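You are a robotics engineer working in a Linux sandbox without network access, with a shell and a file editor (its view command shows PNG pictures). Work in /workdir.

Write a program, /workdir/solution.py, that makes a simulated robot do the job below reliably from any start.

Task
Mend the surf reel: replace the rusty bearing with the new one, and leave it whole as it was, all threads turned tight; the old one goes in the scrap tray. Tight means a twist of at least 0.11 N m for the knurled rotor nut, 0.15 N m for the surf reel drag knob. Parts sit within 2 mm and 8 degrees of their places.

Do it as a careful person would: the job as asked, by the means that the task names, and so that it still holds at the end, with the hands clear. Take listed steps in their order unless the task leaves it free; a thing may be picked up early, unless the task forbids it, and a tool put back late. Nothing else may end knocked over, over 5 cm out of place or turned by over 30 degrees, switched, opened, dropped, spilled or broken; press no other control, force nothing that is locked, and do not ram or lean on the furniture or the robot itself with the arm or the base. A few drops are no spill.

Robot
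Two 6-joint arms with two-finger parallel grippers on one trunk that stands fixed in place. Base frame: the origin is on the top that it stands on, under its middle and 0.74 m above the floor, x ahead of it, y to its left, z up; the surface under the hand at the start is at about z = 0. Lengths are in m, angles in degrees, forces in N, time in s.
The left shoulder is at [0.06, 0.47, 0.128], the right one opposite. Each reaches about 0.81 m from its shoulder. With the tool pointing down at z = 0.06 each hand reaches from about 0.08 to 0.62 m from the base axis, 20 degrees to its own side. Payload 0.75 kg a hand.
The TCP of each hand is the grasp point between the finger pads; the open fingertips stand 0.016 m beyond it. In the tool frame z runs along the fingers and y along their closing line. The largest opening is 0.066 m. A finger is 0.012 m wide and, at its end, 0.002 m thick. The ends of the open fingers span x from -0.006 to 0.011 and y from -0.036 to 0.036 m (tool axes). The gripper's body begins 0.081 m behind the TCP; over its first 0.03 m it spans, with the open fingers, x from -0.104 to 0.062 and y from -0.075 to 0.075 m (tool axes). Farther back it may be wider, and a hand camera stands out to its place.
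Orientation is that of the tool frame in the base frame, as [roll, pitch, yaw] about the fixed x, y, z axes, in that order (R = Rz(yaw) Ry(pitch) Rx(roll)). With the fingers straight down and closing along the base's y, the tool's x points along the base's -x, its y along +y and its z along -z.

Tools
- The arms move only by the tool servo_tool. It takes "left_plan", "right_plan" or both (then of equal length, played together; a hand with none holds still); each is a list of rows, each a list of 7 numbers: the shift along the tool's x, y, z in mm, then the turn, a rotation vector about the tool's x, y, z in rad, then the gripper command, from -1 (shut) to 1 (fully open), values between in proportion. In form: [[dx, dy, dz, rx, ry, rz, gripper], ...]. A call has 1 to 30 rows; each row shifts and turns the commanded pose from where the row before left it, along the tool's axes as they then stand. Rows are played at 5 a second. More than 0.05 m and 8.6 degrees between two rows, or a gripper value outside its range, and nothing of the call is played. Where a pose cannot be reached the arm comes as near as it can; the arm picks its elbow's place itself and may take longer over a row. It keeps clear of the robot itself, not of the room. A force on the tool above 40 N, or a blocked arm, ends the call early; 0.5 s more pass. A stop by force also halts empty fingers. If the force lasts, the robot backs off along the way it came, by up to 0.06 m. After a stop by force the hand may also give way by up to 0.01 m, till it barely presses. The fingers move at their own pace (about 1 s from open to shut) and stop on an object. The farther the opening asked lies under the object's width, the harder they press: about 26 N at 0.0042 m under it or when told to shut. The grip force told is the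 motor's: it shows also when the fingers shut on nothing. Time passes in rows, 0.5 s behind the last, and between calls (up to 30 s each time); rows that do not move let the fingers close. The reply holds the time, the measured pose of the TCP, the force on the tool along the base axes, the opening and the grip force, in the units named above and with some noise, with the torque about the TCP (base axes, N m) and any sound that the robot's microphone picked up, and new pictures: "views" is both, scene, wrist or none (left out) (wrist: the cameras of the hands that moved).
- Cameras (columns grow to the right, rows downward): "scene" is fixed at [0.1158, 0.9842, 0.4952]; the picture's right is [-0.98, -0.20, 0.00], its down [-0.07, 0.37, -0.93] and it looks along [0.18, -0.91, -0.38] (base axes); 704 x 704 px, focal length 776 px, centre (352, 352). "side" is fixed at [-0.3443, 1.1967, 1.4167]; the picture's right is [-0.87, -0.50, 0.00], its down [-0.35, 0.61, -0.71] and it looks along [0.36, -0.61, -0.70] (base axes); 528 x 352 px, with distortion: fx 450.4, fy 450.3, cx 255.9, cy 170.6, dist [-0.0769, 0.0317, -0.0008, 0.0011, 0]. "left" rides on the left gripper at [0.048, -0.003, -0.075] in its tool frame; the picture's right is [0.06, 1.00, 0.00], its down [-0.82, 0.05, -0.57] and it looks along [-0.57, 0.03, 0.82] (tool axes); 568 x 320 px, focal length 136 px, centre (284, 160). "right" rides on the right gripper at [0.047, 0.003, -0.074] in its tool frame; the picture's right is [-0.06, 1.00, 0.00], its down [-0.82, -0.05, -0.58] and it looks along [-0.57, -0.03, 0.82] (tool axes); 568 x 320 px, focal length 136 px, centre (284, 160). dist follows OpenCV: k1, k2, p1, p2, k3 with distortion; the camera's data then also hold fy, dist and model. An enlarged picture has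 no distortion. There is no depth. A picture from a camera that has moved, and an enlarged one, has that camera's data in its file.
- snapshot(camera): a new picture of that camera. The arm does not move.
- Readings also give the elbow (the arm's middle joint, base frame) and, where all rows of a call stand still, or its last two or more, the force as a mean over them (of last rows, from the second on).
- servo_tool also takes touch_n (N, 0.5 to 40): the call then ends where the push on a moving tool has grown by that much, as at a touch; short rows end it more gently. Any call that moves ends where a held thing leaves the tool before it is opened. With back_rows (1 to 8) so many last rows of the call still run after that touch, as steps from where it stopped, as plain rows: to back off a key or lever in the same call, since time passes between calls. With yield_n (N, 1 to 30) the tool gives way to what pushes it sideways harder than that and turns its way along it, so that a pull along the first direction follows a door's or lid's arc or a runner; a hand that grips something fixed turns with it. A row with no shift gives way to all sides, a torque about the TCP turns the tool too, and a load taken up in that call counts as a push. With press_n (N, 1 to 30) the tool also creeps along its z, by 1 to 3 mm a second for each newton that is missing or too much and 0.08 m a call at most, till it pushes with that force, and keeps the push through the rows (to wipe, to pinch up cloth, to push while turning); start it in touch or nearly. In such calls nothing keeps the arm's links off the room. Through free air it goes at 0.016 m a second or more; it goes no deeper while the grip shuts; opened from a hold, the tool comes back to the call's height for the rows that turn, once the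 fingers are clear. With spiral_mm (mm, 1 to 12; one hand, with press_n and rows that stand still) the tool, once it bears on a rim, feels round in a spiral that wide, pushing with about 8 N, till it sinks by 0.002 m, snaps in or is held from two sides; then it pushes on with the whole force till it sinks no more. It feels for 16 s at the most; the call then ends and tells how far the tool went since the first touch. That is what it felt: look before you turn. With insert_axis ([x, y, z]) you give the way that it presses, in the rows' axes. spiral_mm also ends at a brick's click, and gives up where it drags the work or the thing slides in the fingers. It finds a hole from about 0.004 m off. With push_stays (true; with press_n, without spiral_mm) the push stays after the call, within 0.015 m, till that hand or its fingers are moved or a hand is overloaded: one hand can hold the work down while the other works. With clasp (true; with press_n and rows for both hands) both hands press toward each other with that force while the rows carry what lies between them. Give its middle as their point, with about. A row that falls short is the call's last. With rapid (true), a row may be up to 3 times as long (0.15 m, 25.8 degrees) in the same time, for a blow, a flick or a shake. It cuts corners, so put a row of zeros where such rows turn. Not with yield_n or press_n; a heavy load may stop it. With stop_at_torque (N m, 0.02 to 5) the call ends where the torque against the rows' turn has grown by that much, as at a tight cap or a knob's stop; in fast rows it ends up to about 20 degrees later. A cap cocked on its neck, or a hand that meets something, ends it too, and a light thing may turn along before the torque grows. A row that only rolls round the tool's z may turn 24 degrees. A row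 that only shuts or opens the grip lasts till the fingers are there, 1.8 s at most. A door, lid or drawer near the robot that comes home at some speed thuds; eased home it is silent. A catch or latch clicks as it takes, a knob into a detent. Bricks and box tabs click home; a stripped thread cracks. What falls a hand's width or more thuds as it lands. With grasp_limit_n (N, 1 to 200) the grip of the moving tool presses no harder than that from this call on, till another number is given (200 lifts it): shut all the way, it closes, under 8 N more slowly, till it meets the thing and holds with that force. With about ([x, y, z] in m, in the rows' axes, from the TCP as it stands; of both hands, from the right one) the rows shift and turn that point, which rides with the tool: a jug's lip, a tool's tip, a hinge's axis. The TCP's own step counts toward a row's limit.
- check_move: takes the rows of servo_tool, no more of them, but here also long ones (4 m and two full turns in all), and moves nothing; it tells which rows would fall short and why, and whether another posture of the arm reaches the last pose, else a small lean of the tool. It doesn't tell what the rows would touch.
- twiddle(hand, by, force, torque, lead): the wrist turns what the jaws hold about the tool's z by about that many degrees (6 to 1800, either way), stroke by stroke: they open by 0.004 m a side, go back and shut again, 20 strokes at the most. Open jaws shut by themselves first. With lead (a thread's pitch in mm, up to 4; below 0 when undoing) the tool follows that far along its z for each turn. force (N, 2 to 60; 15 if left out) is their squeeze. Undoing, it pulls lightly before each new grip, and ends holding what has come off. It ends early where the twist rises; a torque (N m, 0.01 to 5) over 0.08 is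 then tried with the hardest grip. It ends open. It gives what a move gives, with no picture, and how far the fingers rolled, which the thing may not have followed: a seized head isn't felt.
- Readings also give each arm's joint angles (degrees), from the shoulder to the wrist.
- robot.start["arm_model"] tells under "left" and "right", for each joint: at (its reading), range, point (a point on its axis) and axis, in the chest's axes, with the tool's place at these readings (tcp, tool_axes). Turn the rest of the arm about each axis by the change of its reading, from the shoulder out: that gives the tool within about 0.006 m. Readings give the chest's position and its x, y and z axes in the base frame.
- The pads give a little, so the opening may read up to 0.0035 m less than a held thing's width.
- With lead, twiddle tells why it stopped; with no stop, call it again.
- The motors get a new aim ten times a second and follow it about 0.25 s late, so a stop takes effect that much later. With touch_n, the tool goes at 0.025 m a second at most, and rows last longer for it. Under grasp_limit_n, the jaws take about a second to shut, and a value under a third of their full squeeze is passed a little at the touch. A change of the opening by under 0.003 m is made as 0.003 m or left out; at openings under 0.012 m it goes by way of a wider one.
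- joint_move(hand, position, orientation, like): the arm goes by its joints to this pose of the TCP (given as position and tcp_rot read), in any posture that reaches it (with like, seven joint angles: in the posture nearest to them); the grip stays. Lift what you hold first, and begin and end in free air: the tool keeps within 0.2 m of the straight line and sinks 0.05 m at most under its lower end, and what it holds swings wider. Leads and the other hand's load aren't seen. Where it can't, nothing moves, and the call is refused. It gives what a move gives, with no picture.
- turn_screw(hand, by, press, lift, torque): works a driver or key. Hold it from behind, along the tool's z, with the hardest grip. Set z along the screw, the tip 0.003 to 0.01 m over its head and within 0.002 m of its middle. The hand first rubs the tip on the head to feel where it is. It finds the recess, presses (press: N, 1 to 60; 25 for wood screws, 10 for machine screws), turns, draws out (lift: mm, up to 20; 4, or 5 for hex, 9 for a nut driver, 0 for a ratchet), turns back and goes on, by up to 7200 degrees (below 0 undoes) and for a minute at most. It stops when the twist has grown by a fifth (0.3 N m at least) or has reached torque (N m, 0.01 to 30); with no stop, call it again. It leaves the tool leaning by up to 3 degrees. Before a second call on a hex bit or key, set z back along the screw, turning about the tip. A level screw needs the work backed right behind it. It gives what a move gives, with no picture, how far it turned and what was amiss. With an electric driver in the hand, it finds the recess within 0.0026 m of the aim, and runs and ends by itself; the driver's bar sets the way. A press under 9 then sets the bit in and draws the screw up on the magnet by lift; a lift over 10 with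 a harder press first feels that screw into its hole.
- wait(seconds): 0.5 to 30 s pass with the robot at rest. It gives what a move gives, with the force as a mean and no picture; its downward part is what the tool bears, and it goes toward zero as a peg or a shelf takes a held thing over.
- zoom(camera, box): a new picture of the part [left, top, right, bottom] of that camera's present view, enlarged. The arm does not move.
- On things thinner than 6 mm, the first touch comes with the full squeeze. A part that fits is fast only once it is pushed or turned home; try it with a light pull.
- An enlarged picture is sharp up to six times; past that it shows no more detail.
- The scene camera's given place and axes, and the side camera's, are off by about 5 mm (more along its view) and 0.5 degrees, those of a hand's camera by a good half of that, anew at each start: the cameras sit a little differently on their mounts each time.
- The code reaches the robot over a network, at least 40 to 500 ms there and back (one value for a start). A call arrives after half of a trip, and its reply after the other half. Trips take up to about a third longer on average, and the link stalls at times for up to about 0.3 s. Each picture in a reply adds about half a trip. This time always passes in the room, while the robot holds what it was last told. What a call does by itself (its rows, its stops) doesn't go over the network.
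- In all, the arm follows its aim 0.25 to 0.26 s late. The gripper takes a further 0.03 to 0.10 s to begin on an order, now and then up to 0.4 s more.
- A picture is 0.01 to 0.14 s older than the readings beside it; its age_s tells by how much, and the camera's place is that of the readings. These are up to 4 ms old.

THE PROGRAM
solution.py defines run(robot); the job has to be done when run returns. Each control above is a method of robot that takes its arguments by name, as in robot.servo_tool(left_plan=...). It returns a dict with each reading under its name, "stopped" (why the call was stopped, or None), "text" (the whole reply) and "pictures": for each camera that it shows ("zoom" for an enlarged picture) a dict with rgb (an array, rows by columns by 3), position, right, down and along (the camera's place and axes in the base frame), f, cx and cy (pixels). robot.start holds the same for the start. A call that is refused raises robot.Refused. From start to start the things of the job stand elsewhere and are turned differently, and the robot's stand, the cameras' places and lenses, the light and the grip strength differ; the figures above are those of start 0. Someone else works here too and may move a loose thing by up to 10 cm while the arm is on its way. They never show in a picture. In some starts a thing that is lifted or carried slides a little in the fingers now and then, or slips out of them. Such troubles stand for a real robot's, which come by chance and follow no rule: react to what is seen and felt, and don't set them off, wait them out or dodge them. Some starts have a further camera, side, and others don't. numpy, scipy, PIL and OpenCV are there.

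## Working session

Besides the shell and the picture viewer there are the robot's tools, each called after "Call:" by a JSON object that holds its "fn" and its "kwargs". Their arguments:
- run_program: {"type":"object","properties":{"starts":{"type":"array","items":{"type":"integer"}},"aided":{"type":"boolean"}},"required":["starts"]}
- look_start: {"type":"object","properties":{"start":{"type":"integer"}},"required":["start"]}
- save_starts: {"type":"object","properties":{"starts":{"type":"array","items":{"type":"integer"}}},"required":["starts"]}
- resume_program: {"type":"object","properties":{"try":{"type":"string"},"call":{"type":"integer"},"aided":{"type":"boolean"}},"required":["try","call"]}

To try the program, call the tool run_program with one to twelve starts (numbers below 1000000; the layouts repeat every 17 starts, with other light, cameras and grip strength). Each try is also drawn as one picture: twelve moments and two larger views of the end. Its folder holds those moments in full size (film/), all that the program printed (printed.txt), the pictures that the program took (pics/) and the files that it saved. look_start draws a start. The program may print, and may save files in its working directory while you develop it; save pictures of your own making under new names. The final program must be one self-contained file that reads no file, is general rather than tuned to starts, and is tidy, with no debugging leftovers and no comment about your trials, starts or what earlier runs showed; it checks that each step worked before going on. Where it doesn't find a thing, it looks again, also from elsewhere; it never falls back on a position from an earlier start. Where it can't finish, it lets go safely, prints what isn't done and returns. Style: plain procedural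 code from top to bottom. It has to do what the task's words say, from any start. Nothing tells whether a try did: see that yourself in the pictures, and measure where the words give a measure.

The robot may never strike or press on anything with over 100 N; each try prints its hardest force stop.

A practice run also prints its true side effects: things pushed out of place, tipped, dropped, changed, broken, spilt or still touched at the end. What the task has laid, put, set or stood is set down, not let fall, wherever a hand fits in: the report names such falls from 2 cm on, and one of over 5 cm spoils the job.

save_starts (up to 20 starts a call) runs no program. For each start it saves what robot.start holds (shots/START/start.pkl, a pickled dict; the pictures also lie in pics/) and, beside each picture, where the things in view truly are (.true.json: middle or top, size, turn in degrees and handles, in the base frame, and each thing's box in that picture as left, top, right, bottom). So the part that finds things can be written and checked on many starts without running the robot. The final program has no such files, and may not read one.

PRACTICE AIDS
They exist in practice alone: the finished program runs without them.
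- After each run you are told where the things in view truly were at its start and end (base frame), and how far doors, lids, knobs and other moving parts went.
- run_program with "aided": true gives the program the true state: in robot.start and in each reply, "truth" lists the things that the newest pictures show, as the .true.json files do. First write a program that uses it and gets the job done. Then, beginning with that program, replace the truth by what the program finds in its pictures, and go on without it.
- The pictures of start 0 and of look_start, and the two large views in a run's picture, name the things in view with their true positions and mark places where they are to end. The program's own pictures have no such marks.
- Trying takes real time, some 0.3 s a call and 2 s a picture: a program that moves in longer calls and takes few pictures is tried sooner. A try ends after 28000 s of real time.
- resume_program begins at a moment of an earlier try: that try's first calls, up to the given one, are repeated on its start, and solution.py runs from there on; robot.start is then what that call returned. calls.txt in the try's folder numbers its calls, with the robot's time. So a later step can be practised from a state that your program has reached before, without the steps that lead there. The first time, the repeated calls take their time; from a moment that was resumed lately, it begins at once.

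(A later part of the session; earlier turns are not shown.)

```bash
cd /workdir; cat src/c_see.py src/d_stand.py src/dev.py
```

```text
# ---------------------------------------------------------------- pictures

RED, BLUE, GREY = np.array([1.0, 0, 0]), np.array([0, 0, 1.0]), np.ones(3) / 3
GREEN = np.array([0, 1.0, 0])
WOOD = np.array([0.245, 0, -0.34])    # log(channel / green)
TINTS = {   # least and most of log(red / green) and log(blue / green)
    'wood': ((0.12, -0.60), (0.46, -0.18)), 'grey': ((-0.2, -0.23), (0.23, 0.2)), 'blue': ((-9, 0.25), (-0.2, 9)),
    'red': ((0.45, -0.25), (9, 9)), 'brass': ((-9, -9), (9, -0.62))}


def camera_pose(picture):
    axes = np.c_[picture['right'], picture['down'], picture['along']]
    return frame(picture['position'], Rotation.from_matrix(axes).as_matrix())


def white_balance(picture):
    """The gains of the colour channels that give the table top its usual colour."""
    rgb = cv2.GaussianBlur(np.asarray(picture['rgb'], np.float32), (0, 0), 1.5)
    logs = np.log(rgb[tinted(rgb, 'wood')] + 8)
    return np.exp(WOOD - np.median(logs - logs[:, 1:2], 0)).astype(np.float32) if len(logs) > 2000 else np.float32(1)


def view_of(hand, picture):
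    """A picture that the resting hand's camera took, with the camera's true pose."""
    tool = tool_pose(hand)
    return SimpleNamespace(
        rgb=cv2.GaussianBlur(np.asarray(picture['rgb'], np.float32), (0, 0), 0.8) * hand.balance, joints=hand.joints,
        tool=tool, pose=tool @ hand.mount, f=picture['f'], centre=np.array([picture['cx'], picture['cy']]) - 0.5)


def project(view, points, pose=None):
    local = carry(inverse(view.pose if pose is None else pose), points)
    return view.centre + view.f * local[..., :2] / np.maximum(local[..., 2:], 0.005)


def look(hand, points=None, margin=5):
    """A new picture, enlarged round the points if there are any."""
    if points is None:
        return keep(hand, view_of(hand, hand.robot.snapshot(camera=hand.name)['pictures'][hand.name]))
    whole = hand.first_picture
    size = np.array(whole['rgb'].shape[1::-1])
    pixels = project(SimpleNamespace(pose=tool_pose(hand) @ hand.mount, f=whole['f'],
                                     centre=np.array([whole['cx'], whole['cy']])), points)
    low, high = np.clip(pixels.min(0) - margin, 0, size), np.clip(pixels.max(0) + margin, 0, size)
    half = size / 2 * np.clip(((high - low) / size).max(), 1 / 6, 1)
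    middle = np.clip((low + high) / 2, half, size - half)
    box = [int(round(v)) for v in (*(middle - half), *(middle + half))]
    return keep(hand, view_of(hand, hand.robot.zoom(camera=hand.name, box=box)['pictures']['zoom']))


def colours(view, pixels):
    """Colours at the pixels, NaN outside the picture."""
    flat = np.clip(pixels, -9999, 9999).astype(np.float32).reshape(-1, 2)
    grid = np.resize(flat, (len(flat) // 1024 + 1, 1024, 2))
    found = cv2.remap(view.rgb, grid, None, cv2.INTER_LINEAR, borderValue=(np.nan,) * 3)
    return found.reshape(-1, 3)[:len(flat)].reshape(*pixels.shape[:-1], 3)


def tinted(rgb, tint):
    logs = np.log(rgb + 8)
    shade = logs[..., ::2] - logs[..., 1:2]
    return ((shade > TINTS[tint][0]) & (shade < TINTS[tint][1])).all(-1)


def woodiness(rgb):
    return (rgb[..., 0] - rgb[..., 2]) / (rgb[..., 0] + rgb[..., 2] + 12)


def plan_view(view, middle, half, step):
    """The picture redrawn on the level plane through middle: rows along x, columns along y."""
    ticks = np.arange(-round(half / step), round(half / step) + 1) * step
    points = np.stack(np.meshgrid(ticks, ticks, [0.0], indexing='ij'), -1)[:, :, 0] + middle
    return colours(view, project(view, points)), points


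def edge(points, along, rising, channel):
    """Rows of an outline: a point, the edge's direction, the side where the channel is brighter, the channel."""
    return np.hstack(np.broadcast_arrays(np.asarray(points, float), along, rising, channel))


def ring_edge(middle, radius, count, sign, channel):
    """A level circle; sign 1 where it is brighter outside."""
    outward = circle(count)
    return edge(middle + radius * outward, np.cross(UP, outward), sign * outward, channel)


def edge_pixels(view, outline, camera):
    points = outline[:, :3]
    pixels = project(view, points, camera)
    along = project(view, points + 1e-5 * outline[:, 3:6], camera) - pixels
    normals = along[:, ::-1] * [-1, 1] / (np.linalg.norm(along, axis=1)[:, None] + 1e-12)
    rising = project(view, points + 1e-5 * outline[:, 6:9], camera) - pixels
    return pixels, normals * np.sign((rising * normals).sum(1))[:, None]


def nearest_edges(view, outline, pixels, normals, reach):
    """For each outline point, the distance along its normal to the best edge, and whether there is one."""
    steps = np.arange(-reach - 1, reach + 1.01, 0.5)
    profile = colours(view, pixels[:, None] + steps[:, None] * normals[:, None])
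    profile = (profile * outline[:, None, 9:]).sum(2)
    slope, steps = np.nan_to_num(profile[:, 2:] - profile[:, :-2], nan=-999), steps[1:-1]
    best = np.clip((slope * np.exp(-0.5 * (steps / reach) ** 2)).argmax(1), 1, len(steps) - 2)
    before, peak, after = (slope[np.arange(len(best)), best + k] for k in (-1, 0, 1))
    found = (peak > 3) & (peak >= before) & (peak >= after) & (before > -999) & (after > -999)
    return steps[best] + 0.25 * np.clip((before - after) / (before - 2 * peak + after - 1e-9), -2, 2), found


def fit_outline(view, outline, camera_at, spread, reaches, start=None, slack=1.0):
    """Fit the parameters of camera_at(parameters), the camera's pose in the outline's frame, to the edges.

    spread is how far each parameter is expected to lie from zero. Gives the parameters, which outline
    points lie on an edge, and the covariance of the parameters.
    """
    spread = np.array(spread, float)
    values = np.zeros(len(spread)) if start is None else start / spread
    for reach in reaches:
        pixels, normals = edge_pixels(view, outline, camera_at(values * spread))
        distance, found = nearest_edges(view, outline, pixels, normals, reach)
        slopes = np.transpose([((project(view, outline[:, :3], camera_at((values + step) * spread)) - pixels)
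                                * normals).sum(1) / 1e-3 for step in np.eye(len(spread)) * 1e-3])
        change = np.zeros(len(spread))
        for scale in np.geomspace(reach, max(reach / 8, 0.5), 8):
            weights = found / (1 + ((distance - slopes @ change) / scale) ** 2) ** 2 / max(scale, 1) ** 2
            normal = slopes.T @ (weights[:, None] * slopes) + np.eye(len(spread))
            change = np.linalg.solve(normal, slopes.T @ (weights * distance) - values)
        values = values + change
    return values * spread, found & (np.abs(distance - slopes @ change) < slack), np.linalg.inv(normal) * np.outer(spread, spread)


def contrast(view, outline, pixels, normals, reach):
    """How well edges stand at the pixels, for any number of leading axes."""
    sides = [(colours(view, pixels + k * reach * normals) * outline[:, 9:]).sum(-1) for k in (1, -1)]
    return np.tanh(np.nan_to_num(sides[0] - sides[1]) / 25).mean(-1)


def finger_outline(width):
    edges = []
    for side in (-1, 1):
        near = np.array([8.34 * MM, side * (width / 2 - 0.13 * MM), TIP])
        for start, way, lengths, rising in (
                (near + [0, side * 2.13 * MM, 0], [0.21, side * 0.417, -1], np.linspace(1, 14, 14), [1, 0, 0]),
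                (near, [-1, 0, 0], np.linspace(1.2, 8.6, 10), [0, -side, 0]),
                (near - [9.82 * MM, 0, 0], [-0.357, side * 0.1, -1], np.linspace(1.5, 30, 14), [0, -side, 0])):
            edges.append(edge(start + np.outer(lengths * MM, way), way, rising, GREY))
    return np.vstack(edges)


def fit_mount(hand):
    """The share of the open fingers' outline that is seen, and how the camera sits on the gripper by it."""
    outline = finger_outline(hand.width)
    view = look(hand, carry(tool_pose(hand), outline[:, :3]), 16)
    pixels, normals = edge_pixels(view, outline, hand.told_mount)
    shifts = np.array(list(itertools.product(range(-10, 11), range(-10, 11), range(-10, 11, 2)))) * MM
    scores = contrast(view, outline, project(view, outline[:, :3] - shifts[:, None], hand.told_mount), normals, 4)
    step, good, _ = fit_outline(view, outline, lambda s: nudged(hand.told_mount, s), [4 * MM] * 3 + [0.004] * 3,
                                (6, 4, 3, 3), np.r_[shifts[scores.argmax()], 0, 0, 0])
    log('mount', hand.name, (step[:3] / MM).round(1), np.degrees(step[3:]).round(2), good.mean().round(2))  # DEV
    draw(view, outline, nudged(hand.told_mount, step), good, 'mount')  # DEV
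    return good.mean(), nudged(hand.told_mount, step)


# ---------------------------------------------------------------- the stand

PLATE = np.array([[-43.7, -45.1], [146.7, -45.1], [146.7, 45.1], [-43.7, 45.1]]) * MM    # the shaft stands at the origin
PLATE_TOP = 7.1 * MM
SCREWS = np.array([[x, y, 9] for x in (-34.7, 137.7) for y in (-36.1, 36.1)]) * MM
OFFSET_SPREAD, TCP_SPREAD = np.radians([2.0, 1.0, 1.0, 3.0, 3.0, 4.0]), 5 * MM


def plate_outline(eye):
    edges = [ring_edge(screw, 4.35 * MM, 12, -1, BLUE) for screw in SCREWS]
    for start, end in zip(PLATE, np.roll(PLATE, -1, 0)):
        along = np.r_[end - start, 0] / np.linalg.norm(end - start)
        outward = np.cross(along, UP)
        start = np.r_[start, 0 if (eye[:2] - start) @ outward[:2] > 0 else PLATE_TOP]
        lengths = np.arange(3 * MM, np.linalg.norm(end - start[:2]) - 2 * MM, 4.5 * MM)
        edges.append(edge(start + np.outer(lengths, along), along, outward, RED - BLUE))
    return np.vstack(edges)


def reel_top_outline():
    return np.vstack([ring_edge(163.5 * MM * UP, 28.93 * MM, 40, -1, BLUE), ring_edge(165 * MM * UP, 23.65 * MM, 40, 1, BLUE),
                      ring_edge(167.7 * MM * UP, 16.1 * MM, 30, -1, BLUE)])


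def match_plate(view, middle, yaws):
    """Pose of the plate in the plan view of a camera whose tilt is not yet known."""
    rgb, points = plan_view(view, np.r_[middle[:2], PLATE_TOP], 0.22, 2 * MM)
    wood = np.nan_to_num(np.clip((woodiness(rgb) - 0.16) / 0.06, -1, 1)).astype(np.float32)
    ticks = np.arange(-82, 83) * 2 * MM
    grid = np.stack(np.meshgrid(ticks, ticks, indexing='ij'), -1)
    best = (-np.inf, None)
    for yaw in yaws:
        outside = (np.abs(grid @ yawed(yaw)[:2, :2] - PLATE.mean(0)) - np.ptp(PLATE, axis=0) / 2).max(-1)
        pattern = (np.clip(outside / (2 * MM), -1, 1) * (np.abs(outside) < 12 * MM)).astype(np.float32)
        scores = cv2.matchTemplate(wood, pattern, cv2.TM_CCORR) / np.abs(pattern).sum()
        row, column = np.unravel_index(scores.argmax(), scores.shape)
        if scores.max() > best[0]:
            best = scores.max(), frame(points[row + 82, column + 82] * [1, 1, 0], yawed(yaw))
    log('plate match', round(float(best[0]), 2), best[1][:2, 3], heading(best[1][:3, 0]))  # DEV
    return best[1]


def fit_stand(view, camera, tops, reaches, spread):
    """The camera's pose in the stand's frame, and whether the stand is seen well from there."""
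    plate = plate_outline(camera[:3, 3])
    outline = np.vstack([plate] + tops)
    step, good, _ = fit_outline(view, outline, lambda s: nudged(camera, s), [spread] * 3 + [4 * spread] * 3, reaches)
    draw(view, outline, nudged(camera, step), good, 'stand')  # DEV
    log('stand fit', view.n, good[:48].sum(), good[48:len(plate)].sum(), good[len(plate):].sum(), (step[:3] / MM).round(1), np.degrees(step[3:]).round(2))  # DEV
    return nudged(camera, step), good[:len(plate)].sum() >= 45 and good[len(plate):].sum() >= 40 * len(tops)


def stand_box(stand, top):
    return carry(stand, np.r_[np.c_[PLATE, np.zeros(4)], top * UP + 0.03 * circle(8)])


def first_sight(hand, rough, yaws, tops):
    """A view of the stand and the camera's pose in the stand's frame, from a rough place alone."""
    view = look(hand, stand_box(rough, 0.165), 22)
    camera = inverse(match_plate(view, rough[:3, 3], yaws)) @ view.pose
    for reaches in ((10, 8, 6, 4, 3, 3), (6, 4, 3, 3), (6, 4, 3, 3)):
        camera, seen = fit_stand(view, camera, [], reaches, 40 * MM)
    if seen and tops:
        camera, seen = fit_stand(view, camera, tops, (8, 6, 4, 3, 3), 20 * MM)
    return view, camera if seen else None


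def place_stand(hand, view, camera):
    """The stand's pose in the base frame that explains the view with the least errors of the readings."""
    read = forward(hand, view.joints)[0]
    seen = read @ hand.mount @ inverse(camera)
    values = np.r_[np.zeros(6), seen[:2, 3], np.radians(heading(seen[:3, 0]))]
    for _ in range(4):
        stand = frame([*values[6:8], 0], turned(values[8] * UP))
        wanted = stand @ camera @ inverse(hand.mount)
        pose, jacobian, _ = forward(hand, view.joints + values[:6])
        slide = np.c_[np.eye(6)[:, :2], np.r_[np.cross(UP, wanted[:3, 3] - stand[:3, 3]), UP]]
        weight = 1 / np.array([2 * MM] * 3 + [0.002] * 3)
        rows = np.r_[np.c_[jacobian, -slide] * weight[:, None], np.eye(9)[:6] / OFFSET_SPREAD[:, None],
                     np.c_[jacobian[:3], np.zeros((3, 3))] / TCP_SPREAD]
        misses = np.r_[gap(pose, wanted) * weight, -values[:6] / OFFSET_SPREAD, gap(pose, read)[:3] / TCP_SPREAD]
        values += np.linalg.lstsq(rows, misses, rcond=None)[0]
    return frame([*values[6:8], 0], turned(values[8] * UP))


def adopt(hand, view, camera):
    """Correct the hand's joint offsets so that the view's camera has this pose in the base frame."""
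    joints = solve(hand, camera @ inverse(hand.mount), view.joints + hand.offsets)
    if joints is None:
        return False
    hand.offsets, hand.located = joints - view.joints, True
    view.pose, view.tool = camera, camera @ inverse(hand.mount)
    return True


def locate(hand, stand):
    """Correct the hand's pose by a close look at the whole reel on its stand."""
    view, tops = look(hand, stand_box(stand, 0.165)), reel_top_outline()
    camera = inverse(stand) @ view.pose
    shifts = grid_round(np.zeros(3), 9 * MM, 1 * MM, np.arange(-4, 5, 2) * MM)
    scores = contrast(view, tops, project(view, tops[:, :3] - shifts[:, None], camera), edge_pixels(view, tops, camera)[1], 3)
    camera, seen = fit_stand(view, shifted(camera, shifts[scores.argmax()]), [tops], (12, 8, 5, 3, 3), 10 * MM)
    return seen and adopt(hand, view, stand @ camera)


# DEV helpers
import pickle, os
np.set_printoptions(precision=4, suppress=True, linewidth=170)
DEV = SimpleNamespace(n=0, robot=None, clock=0, views=[])
def log(*a):
    print(*a, flush=True)
def keep(hand, view):
    DEV.n += 1; view.n = DEV.n
    if DEV.robot is not None:
        os.makedirs('views', exist_ok=True)
        d = dict(view.__dict__); d['rgb'] = np.round(view.rgb).clip(0, 255).astype(np.uint8); d.update(hand=hand.name, width=hand.width, mount=hand.mount, offsets=hand.offsets)
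        pickle.dump(d, open('views/%03d.pkl' % DEV.n, 'wb'))
    return view
def draw(view, outline, camera, good, tag):
    im = np.ascontiguousarray(view.rgb[:, :, ::-1]).clip(0, 255).astype(np.uint8)
    for u, g in zip(project(view, outline[:, :3], camera), good):
        if np.abs(u).max() < 5000: cv2.circle(im, tuple(int(k) for k in u * 16), 12, (0, 255, 0) if g else (0, 0, 255), -1, cv2.LINE_AA, 4)
    os.makedirs('fits', exist_ok=True); cv2.imwrite('fits/%03d_%s.jpg' % (getattr(view, 'n', 0), tag), im)
def truth(reply, name):
    T = reply['truth']; T = T['things'] if isinstance(T, dict) else T
    return next((t for t in T if t['name'] == name), None)
def show(tag, hand):
    r = hand.reply; h = hand.name; T = tool_pose(hand)
    log(tag, 't', r['clock'], 'p', (T[:3, 3] / MM).round(1), 'tilt', np.degrees(T[:2, 2]).round(1), 'yaw', round(heading(T[:3, 1]) - 90, 1), 'F', r[h + '_wrist_force'], 'T', r[h + '_ft_torque'], 'w', r[h + '_grip_width'], r[h + '_finger_force'], r['stopped'] or '', extra(r))
def extra(r):
    return [l for l in r['text'].split('\n') if not l.startswith(('left_', 'right_', 'clock', 'chest', 'left joints', 'right joints'))]
def save_state(name, **k):
    def strip(v):
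        return SimpleNamespace(**{a: b for a, b in v.__dict__.items() if a not in ('robot', 'reply')}) if hasattr(v, 'robot') else v
    pickle.dump({a: strip(b) for a, b in k.items()}, open(name + '.pkl', 'wb'))
def load_state(robot, path):
    d = pickle.load(open('/workdir/runs/' + path + '.pkl', 'rb'))
    for v in d.values():
        if hasattr(v, 'told_mount'):
            v.robot = robot; note(v, robot.start)
    return d
def scene_zoom(robot, point, half=0.06, camera='scene'):
    c = DEV.scene; d = np.array(point) - c['position']; z = d @ c['along']
    u, v, k = c['cx'] + c['f'] * (d @ c['right']) / z, c['cy'] + c['f'] * (d @ c['down']) / z, c['f'] * half / z
    return robot.zoom(camera='scene', box=[int(max(0, u - k)), int(max(0, v - k)), int(min(704, u + k)), int(min(704, v + k))])


def tr(robot,stand,names,z=.17,half=.04):
    zz=scene_zoom(robot,carry(stand,[0,0,z]),half)
    for n in names:
        t=truth(zz,n); log('   ',n,t and (t['centre'],t['size'],t['yaw'],t['tilt'],t['foot_top_z']))
    return zz
def resume(robot,path,start):
    DEV.robot=robot; DEV.scene=pickle.load(open('/workdir/shots/%d/start.pkl'%start,'rb'))['pictures']['scene']
    d=load_state(robot,path)
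    for v in d.values():
        if hasattr(v,'told_mount') and not hasattr(v,'first_picture'): v.first_picture=pickle.load(open('/workdir/shots/%d/start.pkl'%start,'rb'))['pictures'][v.name]
    return d
def go(h,g,stride=.035,**k):
    move(h,g,stride); settle(h,g,**k)
def alltruth(zz):
    for t in zz['truth']:
        if t.get('centre') and t['centre'][1]<.5: log('     T',t['name'],t.get('centre'),t.get('size'),t.get('yaw'),t.get('tilt'),t.get('foot_top_z'))
def roll0(h,deg,rise=0,step=24,**o):
    n=int(np.ceil(abs(deg)/step))
    return play(h,[[0,0,-rise/MM/n,0,0,np.radians(deg/n),h.grip]]*n,**o)
def putdown0(h,spot,z,width,yaw=0):
    go(h,frame(spot+[0,0,.23],downward(yaw)),across=2*MM,height=4*MM)
    go(h,frame(spot+[0,0,z+.012],downward(yaw)),across=1*MM)
    for dz in (.006,.003,.001,-.001,-.003,-.005):
        move(h,frame(spot+[0,0,z+dz],downward(yaw)),.004,rest=2); show('down',h)
        if h.reply[h.name+'_wrist_force'][2]>5: break
    set_width(h,width); move(h,frame(spot+[0,0,z+.03],downward(yaw)),.01); look(h,spot+.03*circle(8))
    go(h,frame(spot+[0,0,.23],downward(yaw)),across=2*MM,height=4*MM)
def dev_start(robot):
    import time
    DEV.robot = robot; DEV.scene = robot.start['pictures']['scene']; DEV.t0 = time.time()
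def dev_step(job, name):
    import time
    h = job.active
    log('=== %s   t=%.0f real=%.0f view=%d' % (name, max(job.left.reply['clock'], job.right.reply['clock']), time.time() - DEV.t0, DEV.n))
    if 'truth' in h.robot.start and job.stand is not None:
        for t in h.robot.snapshot(camera=h.name).get('truth', []):
            if t.get('centre') and t['centre'][1] < .5 and t['name'] != 'leaflet': log('     T', t['name'], t['centre'], t.get('yaw'), t.get('tilt'))
import builtins
_out = open('log.txt', 'w')
def log(*a):
    builtins.print(*a, file=_out, flush=True)
def print(*a):
    log(*a); builtins.print(*a, flush=True)
def draw_toppled(view, canvas, tag):
    im = cv2.resize(np.nan_to_num(view.rgb[:, :, ::-1]).clip(0, 255).astype(np.uint8), None, fx=2, fy=2)
    big = cv2.resize(canvas, None, fx=2, fy=2, interpolation=0)
    im[(big != np.roll(big, 1, 0)) | (big != np.roll(big, 1, 1))] = (255, 0, 255)
    DEV.last = im; DEV.k = getattr(DEV, 'k', 0) + 1
    if DEV.robot is not None:
        os.makedirs('fits', exist_ok=True); cv2.imwrite('fits/%03d_%s%d.jpg' % (DEV.n, tag, DEV.k), im)
```

```bash
cd /workdir; cat src/e_parts.py src/e_topple.py
```

```text
# ---------------------------------------------------------------- the parts

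SHAFT_TOP = 166.3 * MM
BAIL_HEIGHT = 58 * MM    # over the rotor's foot


def drum(radius, low, high, tint):
    return np.vstack([radius * circle(16) + height * UP for height in (low, high)]) * MM, tint


def rod(start, end, radius, tint):
    return np.vstack([np.add(point, radius * np.r_[np.eye(3), -np.eye(3)]) for point in (start, end)]) * MM, tint


def rotor_shape():
    """The arms stand along y, the bail arches toward -x."""
    arch = circle(16)[4:13] * [53, 47, 0] + [0, 0, 58]
    arms = [rod([0, side * y0, z0], [0, side * y1, z1], 5, 'blue')
            for side in (-1, 1) for y0, z0, y1, z1 in ((22, 6, 38, 18), (38, 18, 39, 54))]
    return ([drum(23, 0, 41, 'blue'), drum(22, 41.4, 41.4, 'grey')] + arms
            + [rod(start, end, 1.8, 'brass') for start, end in zip(arch, arch[1:])])


def new_part(name, tint, face, rings, shape, rests=((90, 0),), swings=(48, 42, 36, 25, 12, 0, -15, -30), plain=0.0, tight=0.0, thread=0, **sizes):
    """Sizes are in mm, heights from the part's foot.

    face: radius and height of a circle that has the tint. rings: round edges as radius, height, height of the
    foot of the wall under them, 1 or -1 as the channel is brighter outside or inside, and the channel.
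    seat: the foot's height on the reel; gate: the same where the bore meets what it fits on; thread: the degrees
    that it takes to screw it on. hold: the fingertips' height on the part; ahead: its axis before the TCP;
    width: what the opening reads when it is held.
    """
    sizes = {key: value * MM for key, value in {'pitch': 0, **sizes}.items()}
    return SimpleNamespace(
        name=name, shape=shape, rests=dict(rests), swings=swings, plain=plain, lie=None, tint=tint, face=np.array(face) * MM, tight=tight, thread=thread, wound=thread, state='reel', place=None,
        yaw=None, facing=None, leaning=False, first_height=None, misfit=False, stray=True, handled=False,
        rings=[(*(np.array(ring[:3]) * MM), *ring[3:]) for ring in rings], **sizes)


def reel_parts():
    brass, ruby = 0.5 * RED - BLUE, 0.35 * RED + BLUE - 1.35 * GREEN
    bearing = dict(seat=81, gate=137.4, height=9, radius=12, width=22.6, opening=34, hold=1.5, ahead=1.2, waist=4.5, girth=22.6)
    return SimpleNamespace(
        knob=new_part('drag knob', 'grey', (12, 7.7), [(16.03, 7.7, 7.7, -1, GREY)],
                      [drum(19, 0.5, 6.5, 'grey'), drum([3.3, 15, 0], 6.5, 18, 'grey')], {109: 90, 147: 0, 180: 0}, tight=0.15, pitch=1, thread=1500,
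                      seat=160, gate=166.3, height=18, radius=20, hold=12.5, width=6, opening=47, ahead=0.7, waist=3.9, girth=37.5),
        spool=new_part('spool', 'grey', (14, 41.8), [(19.9, 41.8, 41.8, 1, GREY), (28.93, 46, 46, -1, BLUE)],
                       [drum(29.5, 0, 3, 'grey'), drum(29.5, 3, 20, 'blue'), drum(29.5, 20, 26, 'grey'), drum(26.5, 26, 43, 'brass'),
                        drum(29, 43, 47, 'grey')], {92: 0, 180: 0}, plain=0.55,
                       seat=117.5, gate=142.8, height=48, radius=30, hold=37.5, width=56, opening=66, ahead=2, waist=22, girth=57.5),
        washer=new_part('shim washer', 'red', (6.6, 3.9), [(9.5, 3.9, 0, -1, ruby), (3.57, 3.9, 0, 1, ruby)], [drum(9.5, 0, 3.9, 'red')],
                        seat=137, gate=166.3, height=4, radius=10, hold=0, width=17.7, opening=30, ahead=3.2, waist=2, girth=17.7),
        nut=new_part('rotor nut', 'brass', (8.8, 10), [(12.68, 9.2, 0.8, -1, brass)], [drum(12.7, 0, 10, 'brass')],
                     tight=0.11, pitch=1.25, thread=2170,
                     seat=124, gate=137.4, height=10, radius=13, hold=3.5, width=23.7, opening=33, ahead=0.7, waist=5, girth=23.7),
        rotor=new_part('rotor', 'grey', (15, 41.4), [(22.7, 41.4, 41.4, -1, RED)], rotor_shape(), {93: 0}, (4,),
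                       seat=82, gate=127.2, height=64, radius=56, hold=27, width=46.8, opening=53, ahead=2.5, waist=27, girth=46),
        old=new_part('rusty bearing', 'grey', (8.9, 8.7), [(10.4, 8.7, 8.7, 1, RED - BLUE), (7.4, 8.7, 8.7, -1, RED - BLUE)],
                     [drum(12, 0, 9, 'grey')], **bearing),
        new=new_part('new bearing', 'blue', (9, 8.7), [(10.47, 8.7, 8.7, 1, RED - BLUE), (7.47, 8.7, 8.7, -1, RED - BLUE)],
                     [drum(12, 0, 9, 'grey')], **bearing))


def ring_heights(ring, outward, eye):
    """A ring's edge shows at the foot of its wall where the wall faces the eye."""
    radius, top, foot, sign, _ = ring
    return np.where(sign * (eye @ outward.T - radius) < 0, foot, top)


def likeness(view, part, places):
    """How much the picture looks like the part standing at each of the places, from 0 to 1."""
    outward = circle(16)
    face = places[:, None] + part.face[0] * outward + part.face[1] * UP
    scores = tinted(colours(view, project(view, face)), part.tint).mean(1)
    likely = scores > 0.3
    steps = []
    for ring in part.rings:
        radius, _, _, sign, channel = ring
        rim = places[likely, None] + ring_heights(ring, outward, view.pose[:3, 3] - places[likely])[..., None] * UP
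        outer, inner = (colours(view, project(view, rim + (radius + side * 1.3 * MM) * outward)) @ channel for side in (1, -1))
        steps.append(np.tanh(np.nan_to_num(sign * (outer - inner)) / 25).mean(1))
    scores[likely] *= np.mean(steps, 0) if likely.any() else 0
    return scores * likely


def fit_part(view, part, place, depth, pivot=None):
    """The part's foot, its tilt about the pivot axis and the share of its rings that is seen there."""
    outline = []
    for ring in part.rings:
        count = min(48, int(5 * ring[0] / MM))
        outline.append(ring_edge(np.zeros(3), ring[0], count, *ring[3:]))
        outline[-1][:, 2] = ring_heights(ring, circle(count), view.pose[:3, 3] - place)
    outline = np.vstack(outline)
    top = part.face[1] * UP
    pivot = np.zeros(3) if pivot is None else pivot

    def pose(step):
        return frame(place + top + step[:3], turned(step[3] * pivot)) @ frame(-top)

    scale = view.f * MM / carry(inverse(view.pose), place + top)[2]    # pixels in a mm
    fits = [fit_outline(view, outline, lambda s: inverse(pose(s)) @ view.pose, [3 * MM, 3 * MM, depth, 0.05],
                        np.maximum(scale * np.array(reaches), 3), slack=max(1, 0.25 * scale))
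            for reaches in ((1.8, 1.2, 0.7, 0.5), (3.5, 2.5, 1.8, 1.2, 0.7, 0.5))]
    step, good, _ = fits[int(fits[1][1].mean() > fits[0][1].mean() + 0.05)]
    draw(view, outline, inverse(pose(step)) @ view.pose, good, part.name.split()[-1])  # DEV
    return pose(step)[:3, 3], np.degrees(step[3]), good.mean()


def grid_round(middle, radius, step, heights=(0.0,)):
    ticks = np.arange(-round(radius / step), round(radius / step) + 1) * step
    places = np.stack(np.meshgrid(ticks, ticks, heights), -1).reshape(-1, 3)
    return middle + places[np.linalg.norm(places[:, :2], axis=1) <= radius + 1e-6]


def around(part, place, margin=0.0):
    """Points that a picture of the part has to show."""
    return place + part.face[1] * UP + (part.radius + margin) * circle(8)


def measure(view, part, places, depth=3 * MM, pivot=None, least=0.45):
    """Where among the places the part stands, and its tilt; None if it isn't there."""
    scores = likeness(view, part, places)
    if scores.max() < max(0.45 * least, part.plain):
        log('no', part.name, getattr(view, 'n', 0), scores.max().round(2))  # DEV
        return None
    place, tilt, share = fit_part(view, part, places[scores.argmax()], depth, pivot)
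    log('measure', part.name, getattr(view, 'n', 0), 'like %.2f share %.2f' % (scores.max(), share), (place / MM).round(1), round(tilt, 1))  # DEV
    return SimpleNamespace(place=place, tilt=tilt) if share >= least else None


def specks(view, part, places):
    """The few places where something of the part's size lies on bare table. Unknown pixels are NaN in the view."""
    size = min(part.radius, 0.03)
    inner, outer = (colours(view, project(view, places[:, None] + ring)) for ring in (
        np.r_[0.15 * size * circle(3), 0.5 * size * circle(8)] + 0.7 * size * UP, (part.radius + part.height + 6 * MM) * circle(12)))
    inner, outer = ((np.isfinite(rgb[..., 0]) & ~tinted(rgb, 'wood')).mean(1) for rgb in (inner, outer))
    scores, found = inner * (1 - outer) ** 2, []
    while len(found) < 4 and scores.max() > 0.22:
        near = np.linalg.norm(places - places[scores.argmax()], axis=1)
        found.append(places[(near < 1.5 * size) & (scores > 0.85 * scores.max())].mean(0))
        scores[near < 0.02 + size] = 0
    return found


def wing_heading(view, place):
    """The direction of the knob's wing, the darkest line across it."""
    angles = np.arange(0, 180, 1.0)
    lines = np.array([[along, across, 17] for along in np.linspace(-14, 14, 15) for across in (-1, 0, 1)]) * MM
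    points = place + np.array([lines @ yawed(angle).T for angle in angles])
    shade = np.nanmean(np.log(colours(view, project(view, points)) @ GREY + 8), 1)
    return heading(np.maximum(shade.min() + 0.35 * np.ptp(shade) - shade, 0) @ circle(180)) / 2


def bail_heading(view, place):
    """The direction from the rotor's axis to the middle of its gold bail, or None."""
    outward = circle(180)
    points = place + BAIL_HEIGHT * UP + np.arange(38, 60, 0.5)[None, :, None] * MM * outward[:, None]
    yellow = np.nan_to_num(np.log(colours(view, project(view, points)) + 8) @ (GREEN - BLUE))
    gold = (yellow.max(1) > 0.52) & (yellow.max(1) - np.median(yellow, 1) > 0.15)
    under = np.array([np.roll(gold, 38 - middle)[:77].sum() for middle in range(180)])
    log('bail', under.max(), gold.sum(), round(heading((under == under.max()) @ outward), 1))  # DEV
    return heading((under == under.max()) @ outward) if under.max() > 45 else None


def reel_in(view, middle):
    """The foot of the reel's shaft, from the bright lip of its spool, or None."""
    places = grid_round(np.r_[middle[:2], 164 * MM], 0.15, 2.5 * MM)
    lip, inside, outside = (colours(view, project(view, places[:, None] + radius * MM * circle(16))) @ BLUE
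                            for radius in (26.3, 19, 34))
    scores = np.tanh(np.nan_to_num(lip - np.maximum(inside, outside)) / 40).mean(1)
    log('reel', view.n, np.sort(scores)[[-1, -30]].round(2), places[scores.argmax()])  # DEV
    return places[scores.argmax()] * [1, 1, 0] if scores.max() > 0.55 else None


def tray_in(view, middle):
    """The pose of the scrap tray, x along its length, or None."""
    rgb, points = plan_view(view, np.r_[middle[:2], 0.02], 0.32, 2 * MM)
    red = cv2.morphologyEx(tinted(rgb, 'red').astype(np.uint8), cv2.MORPH_CLOSE, np.ones((3, 3)))
    for contour in cv2.findContours(red, cv2.RETR_EXTERNAL, cv2.CHAIN_APPROX_SIMPLE)[0]:
        corners = points[0, 0, :2] + cv2.boxPoints(cv2.minAreaRect(contour))[:, ::-1] * 2 * MM
        short, long = sorted(np.diff(corners[:3], axis=0), key=np.linalg.norm)
        if 0.075 < np.linalg.norm(short) < 0.105 and 0.1 < np.linalg.norm(long) < 0.135:
            log('tray', view.n, corners.mean(0), np.linalg.norm([short, long], axis=1), round(heading(long)))  # DEV
            return frame([*corners.mean(0), 0], yawed(heading(long)))
    return None


# ---------------------------------------------------------------- toppled parts

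PATCH = 128    # pixels


def toppled_pose(part, waist, tilt, way):
    """The part with its waist at that point and its top tilted toward the heading way."""
    return frame(waist, yawed(way) @ turned([0, np.radians(tilt), 0])) @ frame(-part.waist * UP, yawed(part.rests.get(tilt, 0)))


def waist_height(part, tilt):
    return -min(carry(toppled_pose(part, np.zeros(3), tilt, 0), points)[:, 2].min() for points, _ in part.shape)


def paint(canvas, view, points, value):
    """Fill the outline of the points' hull, as far as it lies before the camera."""
    depths = carry(inverse(view.pose), points)[:, 2] - 0.01
    before, behind = points[depths > 0], points[depths <= 0]
    if len(before):
        shares = depths[depths > 0, None] / (depths[depths > 0, None] - depths[depths <= 0])
        cuts = (before[:, None] + shares[..., None] * (behind - before[:, None])).reshape(-1, 3)
        corners = np.clip(project(view, np.r_[before, cuts]), -99999, 99999) * 16
        cv2.fillConvexPoly(canvas, cv2.convexHull(corners.astype(np.int32)), value, shift=4)


def painted(view, part, pose):
    """The part as the view would show it: each pixel has the number of its tint, 0 beside the part."""
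    canvas = np.zeros(view.rgb.shape[:2], np.uint8)
    pieces = [(carry(pose, points), list(TINTS).index(tint)) for points, tint in part.shape]
    for points, number in sorted(pieces, key=lambda piece: -np.linalg.norm(piece[0].mean(0) - view.pose[:3, 3])):
        paint(canvas, view, points, number)
    return canvas


def patch_of(view, middle, half):
    scale = PATCH / 2 / (view.f * half / carry(inverse(view.pose), middle)[2])
    corner = project(view, middle) - PATCH / 2 / scale
    pixels = corner + np.stack(np.meshgrid(np.arange(PATCH), np.arange(PATCH)), -1) / scale
    return SimpleNamespace(rgb=colours(view, pixels), pose=view.pose, f=view.f * scale, centre=(view.centre - corner) * scale)


def climb(score, values, steps, scales):
    """The best score near the values, and where it is."""
    best = score(values)
    for scale in scales:
        for _ in range(8):
            better, trial = max(((score(values + step), values + step) for step in scale * np.r_[steps, -steps]), key=lambda t: t[0])
            if better <= best:
                break
            best, values = better, trial
    return best, values


def fit_toppled(view, part, place, lie=None):
    """Where near the place the part lies toppled and how, by its colours; or None. Unknown pixels are NaN in the view."""
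    size = min(part.radius, 0.04)
    view = patch_of(view, place + waist_height(part, min(part.rests)) * UP, 2.2 * size + (20 if lie else 8) * MM)
    known, wood = np.isfinite(view.rgb[..., 0]), tinted(view.rgb, 'wood')
    worth = np.array([np.where(wood, -0.6, 0.3 * known + 0.7 * tinted(view.rgb, tint)) for tint in TINTS])
    worth[0] = 0

    def picture(values):
        return painted(view, part, toppled_pose(part, values[:3] + waist_height(part, values[3]) * UP, *values[3:]))

    def score(values):
        likely = 1 - 0.03 * ((values[2] - place[2]) / (4 * MM)) ** 2 + 0.015 * (values[3] == 180)
        likely -= 0.02 * (wrapped(values[4] - lie.way) / 30) ** 2 if lie else 0
        return np.take_along_axis(worth, picture(values)[None], 0).sum() * likely

    if lie:
        starts = [np.r_[near, lie.tilt, lie.way] for near in grid_round(place, 24 * MM, 8 * MM)]
    else:
        starts = [np.r_[place, tilt, way] for tilt in part.rests for way in range(0, 360, 45 if tilt < 180 else 360)]
    steps = np.diag([size / 4, size / 4, 0, 0, 15])[[0, 1, 4]]
    sight = (view.pose[:3, 3] - place) / np.linalg.norm(view.pose[:3, 3] - place)
    rough = sorted((climb(score, start, steps, (1, 0.5)) for start in starts), key=lambda fit: -fit[0])[:6]
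    _, values = max((climb(score, values, np.r_[steps, [[*4 * MM * sight, 0, 0]]], (0.5, 0.25, 0.12)) for _, values in rough),
                    key=lambda fit: fit[0])
    inside = (picture(values) > 0).astype(np.uint8)
    rim = cv2.dilate(inside, np.ones((13, 13))) > cv2.dilate(inside, np.ones((5, 5)))
    shown = np.take_along_axis(worth, picture(values)[None], 0)[0][inside > 0]
    log('toppled', part.name, 'tint %.2f wood %.2f clear %.2f' % ((shown > 0.9).mean(), (shown < 0).mean(), wood[rim].sum() / max(known[rim].sum(), 0.4 * rim.sum())), (values[:3] / MM).round(1), values[3:].round())  # DEV
    draw_toppled(view, picture(values), 'lie')  # DEV
    if (shown > 0.9).mean() < 0.35 or (shown < 0).mean() > 0.35 or known[inside > 0].mean() < (0.5 if lie else 0.75):
        return None
    if wood[rim].sum() < 0.6 * max(known[rim].sum(), 0.4 * rim.sum()):
        return None
    return values[:3], SimpleNamespace(tilt=int(values[3]), way=values[4] * (values[3] < 180))
```

```bash
cd /workdir; cat src/f_plan.py
```

```text
# ---------------------------------------------------------------- room to move

LOW, TRAVEL, HIGH = 0.095, 0.245, 0.34    # TCP heights: at work on the table, and for going across
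TALL = 0.27                               # the height taken for big unknown things
CELL = 0.01
MAP = np.stack(np.meshgrid(np.arange(-0.1, 0.8, CELL), np.arange(-0.8, 0.8, CELL), [0.0], indexing='ij'), -1)[:, :, 0]
TRAY_HALF, TRAY_FLOOR = (55 * MM, 42.5 * MM), 4 * MM
PAD_MIDDLE = 3.4 * MM
LEANS = (-15, 15, -30, 30, -42)
STAND_BARS = np.array([    # from x, y to x, y, radius, top and underside: body, shaft, stem, post, axle, crank and its grip
    [0, 0, 0, 0, 25, 90, 0], [0, 0, 0, 0, 6, 168, 0], [15, 0, 108, 0, 12, 112, 0], [122, 0, 122, 0, 20, 140, 0],
    [0, 30, 0, -42, 9, 73, 54], [0, -42, -46, -55, 7, 93, 56], [-47, -58, -49, -90, 14, 106, 74]]) * MM
BACK_OFF = frame([0, 0, -0.06])    # the tool comes to the table and leaves it along its own axis


def block(pose, half=(0, 0), radius=0.0, top=0.0, underside=0.0):
    """An obstacle: a box with rounded corners."""
    return SimpleNamespace(pose=pose, into=inverse(pose), half=half, radius=radius, top=top, underside=underside or -1)


def distance_to(obstacle, points):
    """The level distance from the obstacle's side, 0 or less over it."""
    return np.linalg.norm(np.maximum(np.abs(carry(obstacle.into, points)[..., :2]) - obstacle.half, 0), axis=-1) - obstacle.radius


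def corners_of(obstacle, margin):
    ring = circle(12)
    ring = carry(obstacle.pose, np.sign(ring.round(6)) * [*obstacle.half, 0] + (obstacle.radius + margin) * ring) * [1, 1, 0]
    return np.r_[ring + max(obstacle.underside, 0) * UP, ring + obstacle.top * UP]


def plate_block(job):
    return block(job.stand @ frame([*PLATE.mean(0), 0]), np.ptp(PLATE, axis=0) / 2, 0, PLATE_TOP + 2 * MM)


def part_blocks(job, but):
    return [block(frame(part.place), (0, 0), part.radius, part.place[2] + (2 * part.radius if part.lie else part.height),
                  part.place[2] if part.state == 'reel' else 0)
            for part in vars(job.parts).values() if part is not but and part.state in ('reel', 'table')]


def obstacles(job, but=None):
    blocks = [plate_block(job), block(frame(), radius=0.055, top=0.075), block(frame(), radius=0.025, top=1)]
    blocks += [block(frame(hand.pivots[1] * [1, 1, 0]), radius=0.105, top=0.06) for hand in (job.left, job.right)]
    for x0, y0, x1, y1, *sizes in STAND_BARS:
        bar = frame([(x0 + x1) / 2, (y0 + y1) / 2, 0], yawed(heading([x1 - x0, y1 - y0])))
        blocks.append(block(job.stand @ bar, (np.hypot(x1 - x0, y1 - y0) / 2, 0), *sizes))
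    if job.tray is not None:
        length, width = TRAY_HALF
        blocks += [block(job.tray @ frame([side * length, 0, 0]), (0, width), 2 * MM, 24 * MM) for side in (-1, 1)]
        blocks += [block(job.tray @ frame([0, side * width, 0]), (length, 0), 2 * MM, 24 * MM) for side in (-1, 1)]
    return blocks + part_blocks(job, but)


def in_tray(job, points):
    return distance_to(block(job.tray, TRAY_HALF), points) <= 0 if job.tray is not None else np.zeros(points.shape[:-1], bool)


def on_map(layer, points):
    cells = np.clip(np.round((points[..., :2] - MAP[0, 0, :2]) / CELL).astype(int), 0, np.array(layer.shape) - 1)
    return layer[cells[..., 0], cells[..., 1]]


def distances(cells):
    return cv2.distanceTransform((~cells).astype(np.uint8), cv2.DIST_L2, 5) * CELL - CELL / 2


def bare_cells(view):
    """The cells of the map where the picture shows the table, above the fingers."""
    pixels = project(view, MAP)
    return tinted(colours(view, pixels), 'wood') & (pixels[..., 1] < project(view, carry(view.tool, [8 * MM, 0, TIP]))[1] - 4)


def draw_map(job):
    """Big patches that are neither table nor something known count as tall."""
    known = np.min([distance_to(obstacle, MAP) for obstacle in obstacles(job)], 0) < 0.025
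    unknown = ~job.bare & ~known & ~in_tray(job, MAP) & (MAP[..., 0] > 0.08)
    tall = cv2.morphologyEx(unknown.astype(np.uint8), cv2.MORPH_OPEN, np.ones((5, 5))) > 0
    job.to_tall, job.to_clutter = distances(tall), distances(~job.bare)
    cv2.imwrite('map.png', cv2.resize(np.dstack([known, job.bare, tall]).astype(np.uint8)[::-1, ::-1] * 200, None, fx=5, fy=5, interpolation=0))  # DEV


def lattice(*ranges):
    ticks = [np.linspace(low, high, int((high - low) / 14) + 2) for low, high in ranges]
    return np.stack(np.meshgrid(*ticks), -1).reshape(-1, 3) * MM


BODY = np.vstack([lattice((-35, 35), (-76, 76), (-108, -78)), lattice((-106, -25), (-26, 26), (-138, -82)),
                  lattice((35, 64), (-12, 12), (-92, -64)), lattice((-35, 35), (-35, 35), (-230, -120))])


def finger_points(width):
    corners = [([x0, side * (width / MM / 2 + y0), 16], [x1, side * (width / MM / 2 + y1), -40])
               for side in (-1, 1) for x0, x1 in ((-1.5, -22), (3.4, 3), (8.3, 28)) for y0, y1 in ((0, 0), (2, 28))]
    return np.vstack([np.linspace(tip, root, 7) * MM for tip, root in corners])


def gripper_points(width):
    """Points all over the hand, in the tool's frame: rail, housing, camera, wrist and fingers."""
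    return np.r_[BODY, finger_points(width)]


def clearance(job, points, but, rising=False):
    """How far sets of points keep from everything known, where they are or on their way straight up."""
    heights = points[..., 2]
    least = np.maximum(on_map(job.to_tall, points), heights - TALL)
    on_plate = but.state == 'table' and distance_to(plate_block(job), but.place) < -but.radius / 2
    for obstacle in obstacles(job, but)[int(on_plate):]:
        beyond = heights - obstacle.top if rising else np.maximum(heights - obstacle.top, obstacle.underside - heights)
        least = np.minimum(least, np.maximum(distance_to(obstacle, points), beyond))
    return least.min(-1)


def hover(part, pose):
    """Where the tool waits before it goes down to the pose."""
    return shifted(pose @ frame([0, 0, -15 * MM]), (part.height - part.hold + (20 if part.lie else 10) * MM) * UP)


def room_for(job, hand, part, pose):
    """The clearance of hand and forearm at the pose and above it; -1 if the arm can't take it."""
    joints = posture_for(hand, pose) if stretch(hand, pose) < REACH - 4 * MM and at_ease(hand, pose) else None
    if joints is None or (np.abs(joints - hand.limits.mean(1)) > np.ptp(hand.limits, axis=1) / 2 - np.radians(6)).any():
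        return -1
    pivots = forward(hand, joints)[2]
    forearm = (np.linspace(pivots[2], pivots[4], 20)[:, None] + 0.025 * circle(6) - 0.03 * UP).reshape(-1, 3)
    points, stops = gripper_points(part.opening), (pose, hover(part, pose))
    entries = [within_reach(hand, stop @ BACK_OFF) for stop in stops]
    return min(clearance(job, np.vstack([forearm] + [carry(stop, points) for stop in stops]), part),
               clearance(job, np.vstack([carry(entry, points) for entry in entries]), part, rising=True))


def best_pose(job, hand, part, choices, least):
    """Of the choices (pose, yaw, lean, ...), the one with room enough that is nearest to the way the hand works."""
    choices = [choice for choice in choices if at_ease(hand, choice[0])]
    if not choices:
        return None
    points = gripper_points(part.opening)
    rooms = clearance(job, np.array([carry(choice[0], points) for choice in choices]), part)
    costs = np.array([abs(lean) * MM + abs(wrapped(yaw - working_yaw(job, hand))) / 30 * MM for _, yaw, lean, *_ in choices])
    for index in np.argsort(costs - np.minimum(rooms, 20 * MM)):
        if rooms[index] >= least and room_for(job, hand, part, choices[index][0]) >= least:
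            return choices[index]
    return None


def working_yaw(job, hand):
    """The tool's yaw at the reel: across the stand, looking away from the hand's own side."""
    return heading(job.stand[:3, 0]) + (90 if hand.name == 'right' else -90)


def leaning(yaw, lean):
    return downward(yaw) @ turned([0, np.radians(lean), 0])


def waist_grip(part, place, tilt, rotation):
    """The tool across the diameter of a part that has this tilt."""
    return frame(place + waist_height(part, tilt) * UP, rotation) @ frame([-PAD_MIDDLE, 0, 6 * MM - TIP])


def off_the_table(pose):
    return carry(pose, BODY)[:, 2].min() > 8 * MM


def righting(part, lean, sense):
    """How far a toppled part can be turned toward upright by leaning the hand against the sense, and the tool's pose then."""
    for turn in range(min(part.lie.tilt, 92), -1, -3):
        pose = waist_grip(part, np.zeros(3), part.lie.tilt - turn, leaning(0, lean - sense * turn))
        if off_the_table(pose) and abs(lean - sense * turn) <= 62:
            break
    return turn, pose


def toppled_grip(part, place, lean, sense, spin):
    """The hand leans in the plane of the part's axis, facing its top or its foot by the sense, and is then spun about that axis."""
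    axis = toppled_pose(part, place, part.lie.tilt, part.lie.way)[:3, 2]
    return waist_grip(part, place, part.lie.tilt, turned(np.radians(spin) * axis) @ leaning(part.lie.way + 90 * (1 - sense), lean))


def plan_righting(job, hand, part, least, enough):
    """A grip on the toppled part that lets the hand turn it as far as possible, and enough."""
    swings = [(righting(part, sense * swing, sense)[0], sense * swing, sense) for swing in part.swings for sense in (1, -1)]
    for turn, lean, sense in sorted(swings, key=lambda swing: (-swing[0], abs(swing[1]))):
        choices = []
        for spin in range(0, 360, 360 if part is job.parts.rotor else 10):
            pose = toppled_grip(part, np.zeros(3), lean, sense, spin)
            tips = carry(pose, [[PAD_MIDDLE, side * part.opening / 2, TIP] for side in (-1, 1)])
            if pose[2, 2] < -0.55 and off_the_table(pose) and np.ptp(tips[:, 2]) <= max(2 * tips[:, 2].mean() - 2 * MM, 0.1 * MM):
                choices.append((shifted(pose, part.place), heading(pose[:3, 1]) - 90, np.degrees(np.arcsin(pose[2, 1])), spin))
        plan = turn >= min(enough, part.lie.tilt) and best_pose(job, hand, part, choices, least)
        if plan:
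            return SimpleNamespace(hand=hand, pose=lambda: toppled_grip(part, part.place, lean, sense, plan[3]), leaning=True,
                                   release=righting(part, lean, sense)[1])
    return None


def grip_pose(part, place, yaw, lean=0):
    tips = place + (part.hold + 4.9 * MM * abs(np.sin(np.radians(lean)))) * UP
    return frame(tips, leaning(yaw, lean)) @ frame([-(PAD_MIDDLE if lean else part.ahead), 0, -TIP])


def fitting_yaw(part, yaw):
    return yaw if part.yaw is None else yaw + wrapped(part.yaw - yaw, 180)


def plan_grip(job, hand, part, place, leans, least=6 * MM):
    """A grip on the upright part; its pose follows the part's place and yaw."""
    yaws = range(0, 360, 15) if part.yaw is None or place is not part.place else (part.yaw, part.yaw + 180)
    plan = best_pose(job, hand, part, [(grip_pose(part, place, yaw, lean), yaw, lean) for yaw in yaws for lean in leans], least)
    return plan and SimpleNamespace(hand=hand, pose=lambda: grip_pose(part, part.place, fitting_yaw(part, plan[1]), plan[2]),
                                    leaning=bool(plan[2]), release=None)


def plan_release(job, hand, part, place, leans=(0,), least=12 * MM):
    return best_pose(job, hand, part, [(frame(place, leaning(yaw, lean)) @ inverse(hand.hold), yaw, lean)
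                                       for yaw in range(0, 360, 15) for lean in leans], least)


def bare_spots(job, part, limits):
    """Places with room for the part within the limits (hand, reach), the handiest first."""
    spots = MAP.reshape(-1, 3)
    space = np.minimum(job.to_clutter.ravel() + 5 * MM, np.min([distance_to(obstacle, spots) for obstacle in obstacles(job, part)], 0))
    for other in part_blocks(job, part):
        space = np.minimum(space, distance_to(other, spots) - 15 * MM * (other.top < 0.08))
    fit, costs = (space > part.radius + 20 * MM) & (spots[:, 0] > 0.105), np.linalg.norm(spots - job.axis, axis=1)
    posts = np.min([distance_to(obstacle, spots) for obstacle in obstacles(job, part) if obstacle.top > 0.07], 0)
    elbow_room = 0.19 if part.lie else 0.13 if part.yaw is not None else 0
    costs += 4 * np.maximum(elbow_room - np.minimum(posts, job.to_tall.ravel()), 0)
    for hand, limit in limits:
        reach = np.linalg.norm((spots - hand.pivots[1])[:, :2], axis=1)
        fit &= (reach > 0.22) & (reach < limit)
        costs += 2 * np.maximum(reach - 0.45, 0) + np.maximum(0.14 - spots[:, 0], 0)
    kept_clear = [other.place for other in vars(job.parts).values() if other.state == 'table' and other.stray and other is not part]
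    if limits[0][0] is limits[1][0] and job.handover is not None:
        kept_clear.append(job.handover)
    for place in kept_clear:
        costs += 5 * np.maximum(0.13 + part.radius - np.linalg.norm(spots - place, axis=1), 0)
    return spots[fit][np.argsort(costs[fit])][:500]


def handover_spot(job):
    """A place where either hand can take a bearing upright once the reel is stripped, or None."""
    hands, part = (job.left, job.right), job.parts.new
    job = SimpleNamespace(**{**vars(job), 'parts': SimpleNamespace(new=part)})
    return next((spot for spot in bare_spots(job, part, [(hand, 0.585) for hand in hands])
                 if all(plan_grip(job, hand, part, spot, (0,), 14 * MM) for hand in hands)), None)


def free_spot(job, hand, part, taker):
    """A place where the hand can set the part down and the taker can take it, and the hand's pose there; or None."""
    ways = [(0.585, (0,))] + ([(0.68, LEANS[:4])] if part is job.parts.old else [])
    for limit, leans in ways:
        for spot in bare_spots(job, part, [(hand, 0.72 if part.leaning else 0.585), (taker, 0.5 if part.lie else limit)]):
            plan = plan_release(job, hand, part, spot)
            if plan and (part.lie or plan_grip(job, taker, part, spot, leans, 12 * MM)):
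                return spot, plan[0]
    return None


def withdraw(hand, height):
    """Take the tool up to the height, a low one first along its own axis."""
    start = tool_pose(hand)
    if start[2, 3] < LOW:
        start = start @ BACK_OFF
        move(hand, start, 0.015, 0)
    if start[2, 3] < height - 0.01:
        move(hand, shifted(start, (height - start[2, 3]) * UP), 0.025, 0)


def travel(job, hand, goal):
    """Go up, across and down to the goal."""
    start = tool_pose(hand)
    way = gap(start, within_reach(hand, goal))
    if np.linalg.norm(way[:2]) > 8 * MM or np.linalg.norm(way[3:]) > np.radians(10):
        height = HIGH if on_map(job.to_tall, np.linspace(start[:3, 3], goal[:3, 3], 30)).min() < 0.13 else TRAVEL
        entry = goal @ BACK_OFF if goal[2, 3] < LOW else goal
        withdraw(hand, height)
        if entry[2, 3] < height - 0.01:
            move(hand, shifted(entry, (height - entry[2, 3]) * UP))
        if goal[2, 3] < LOW:
            move(hand, entry, 0.025)
    move(hand, goal, 0.02)
```

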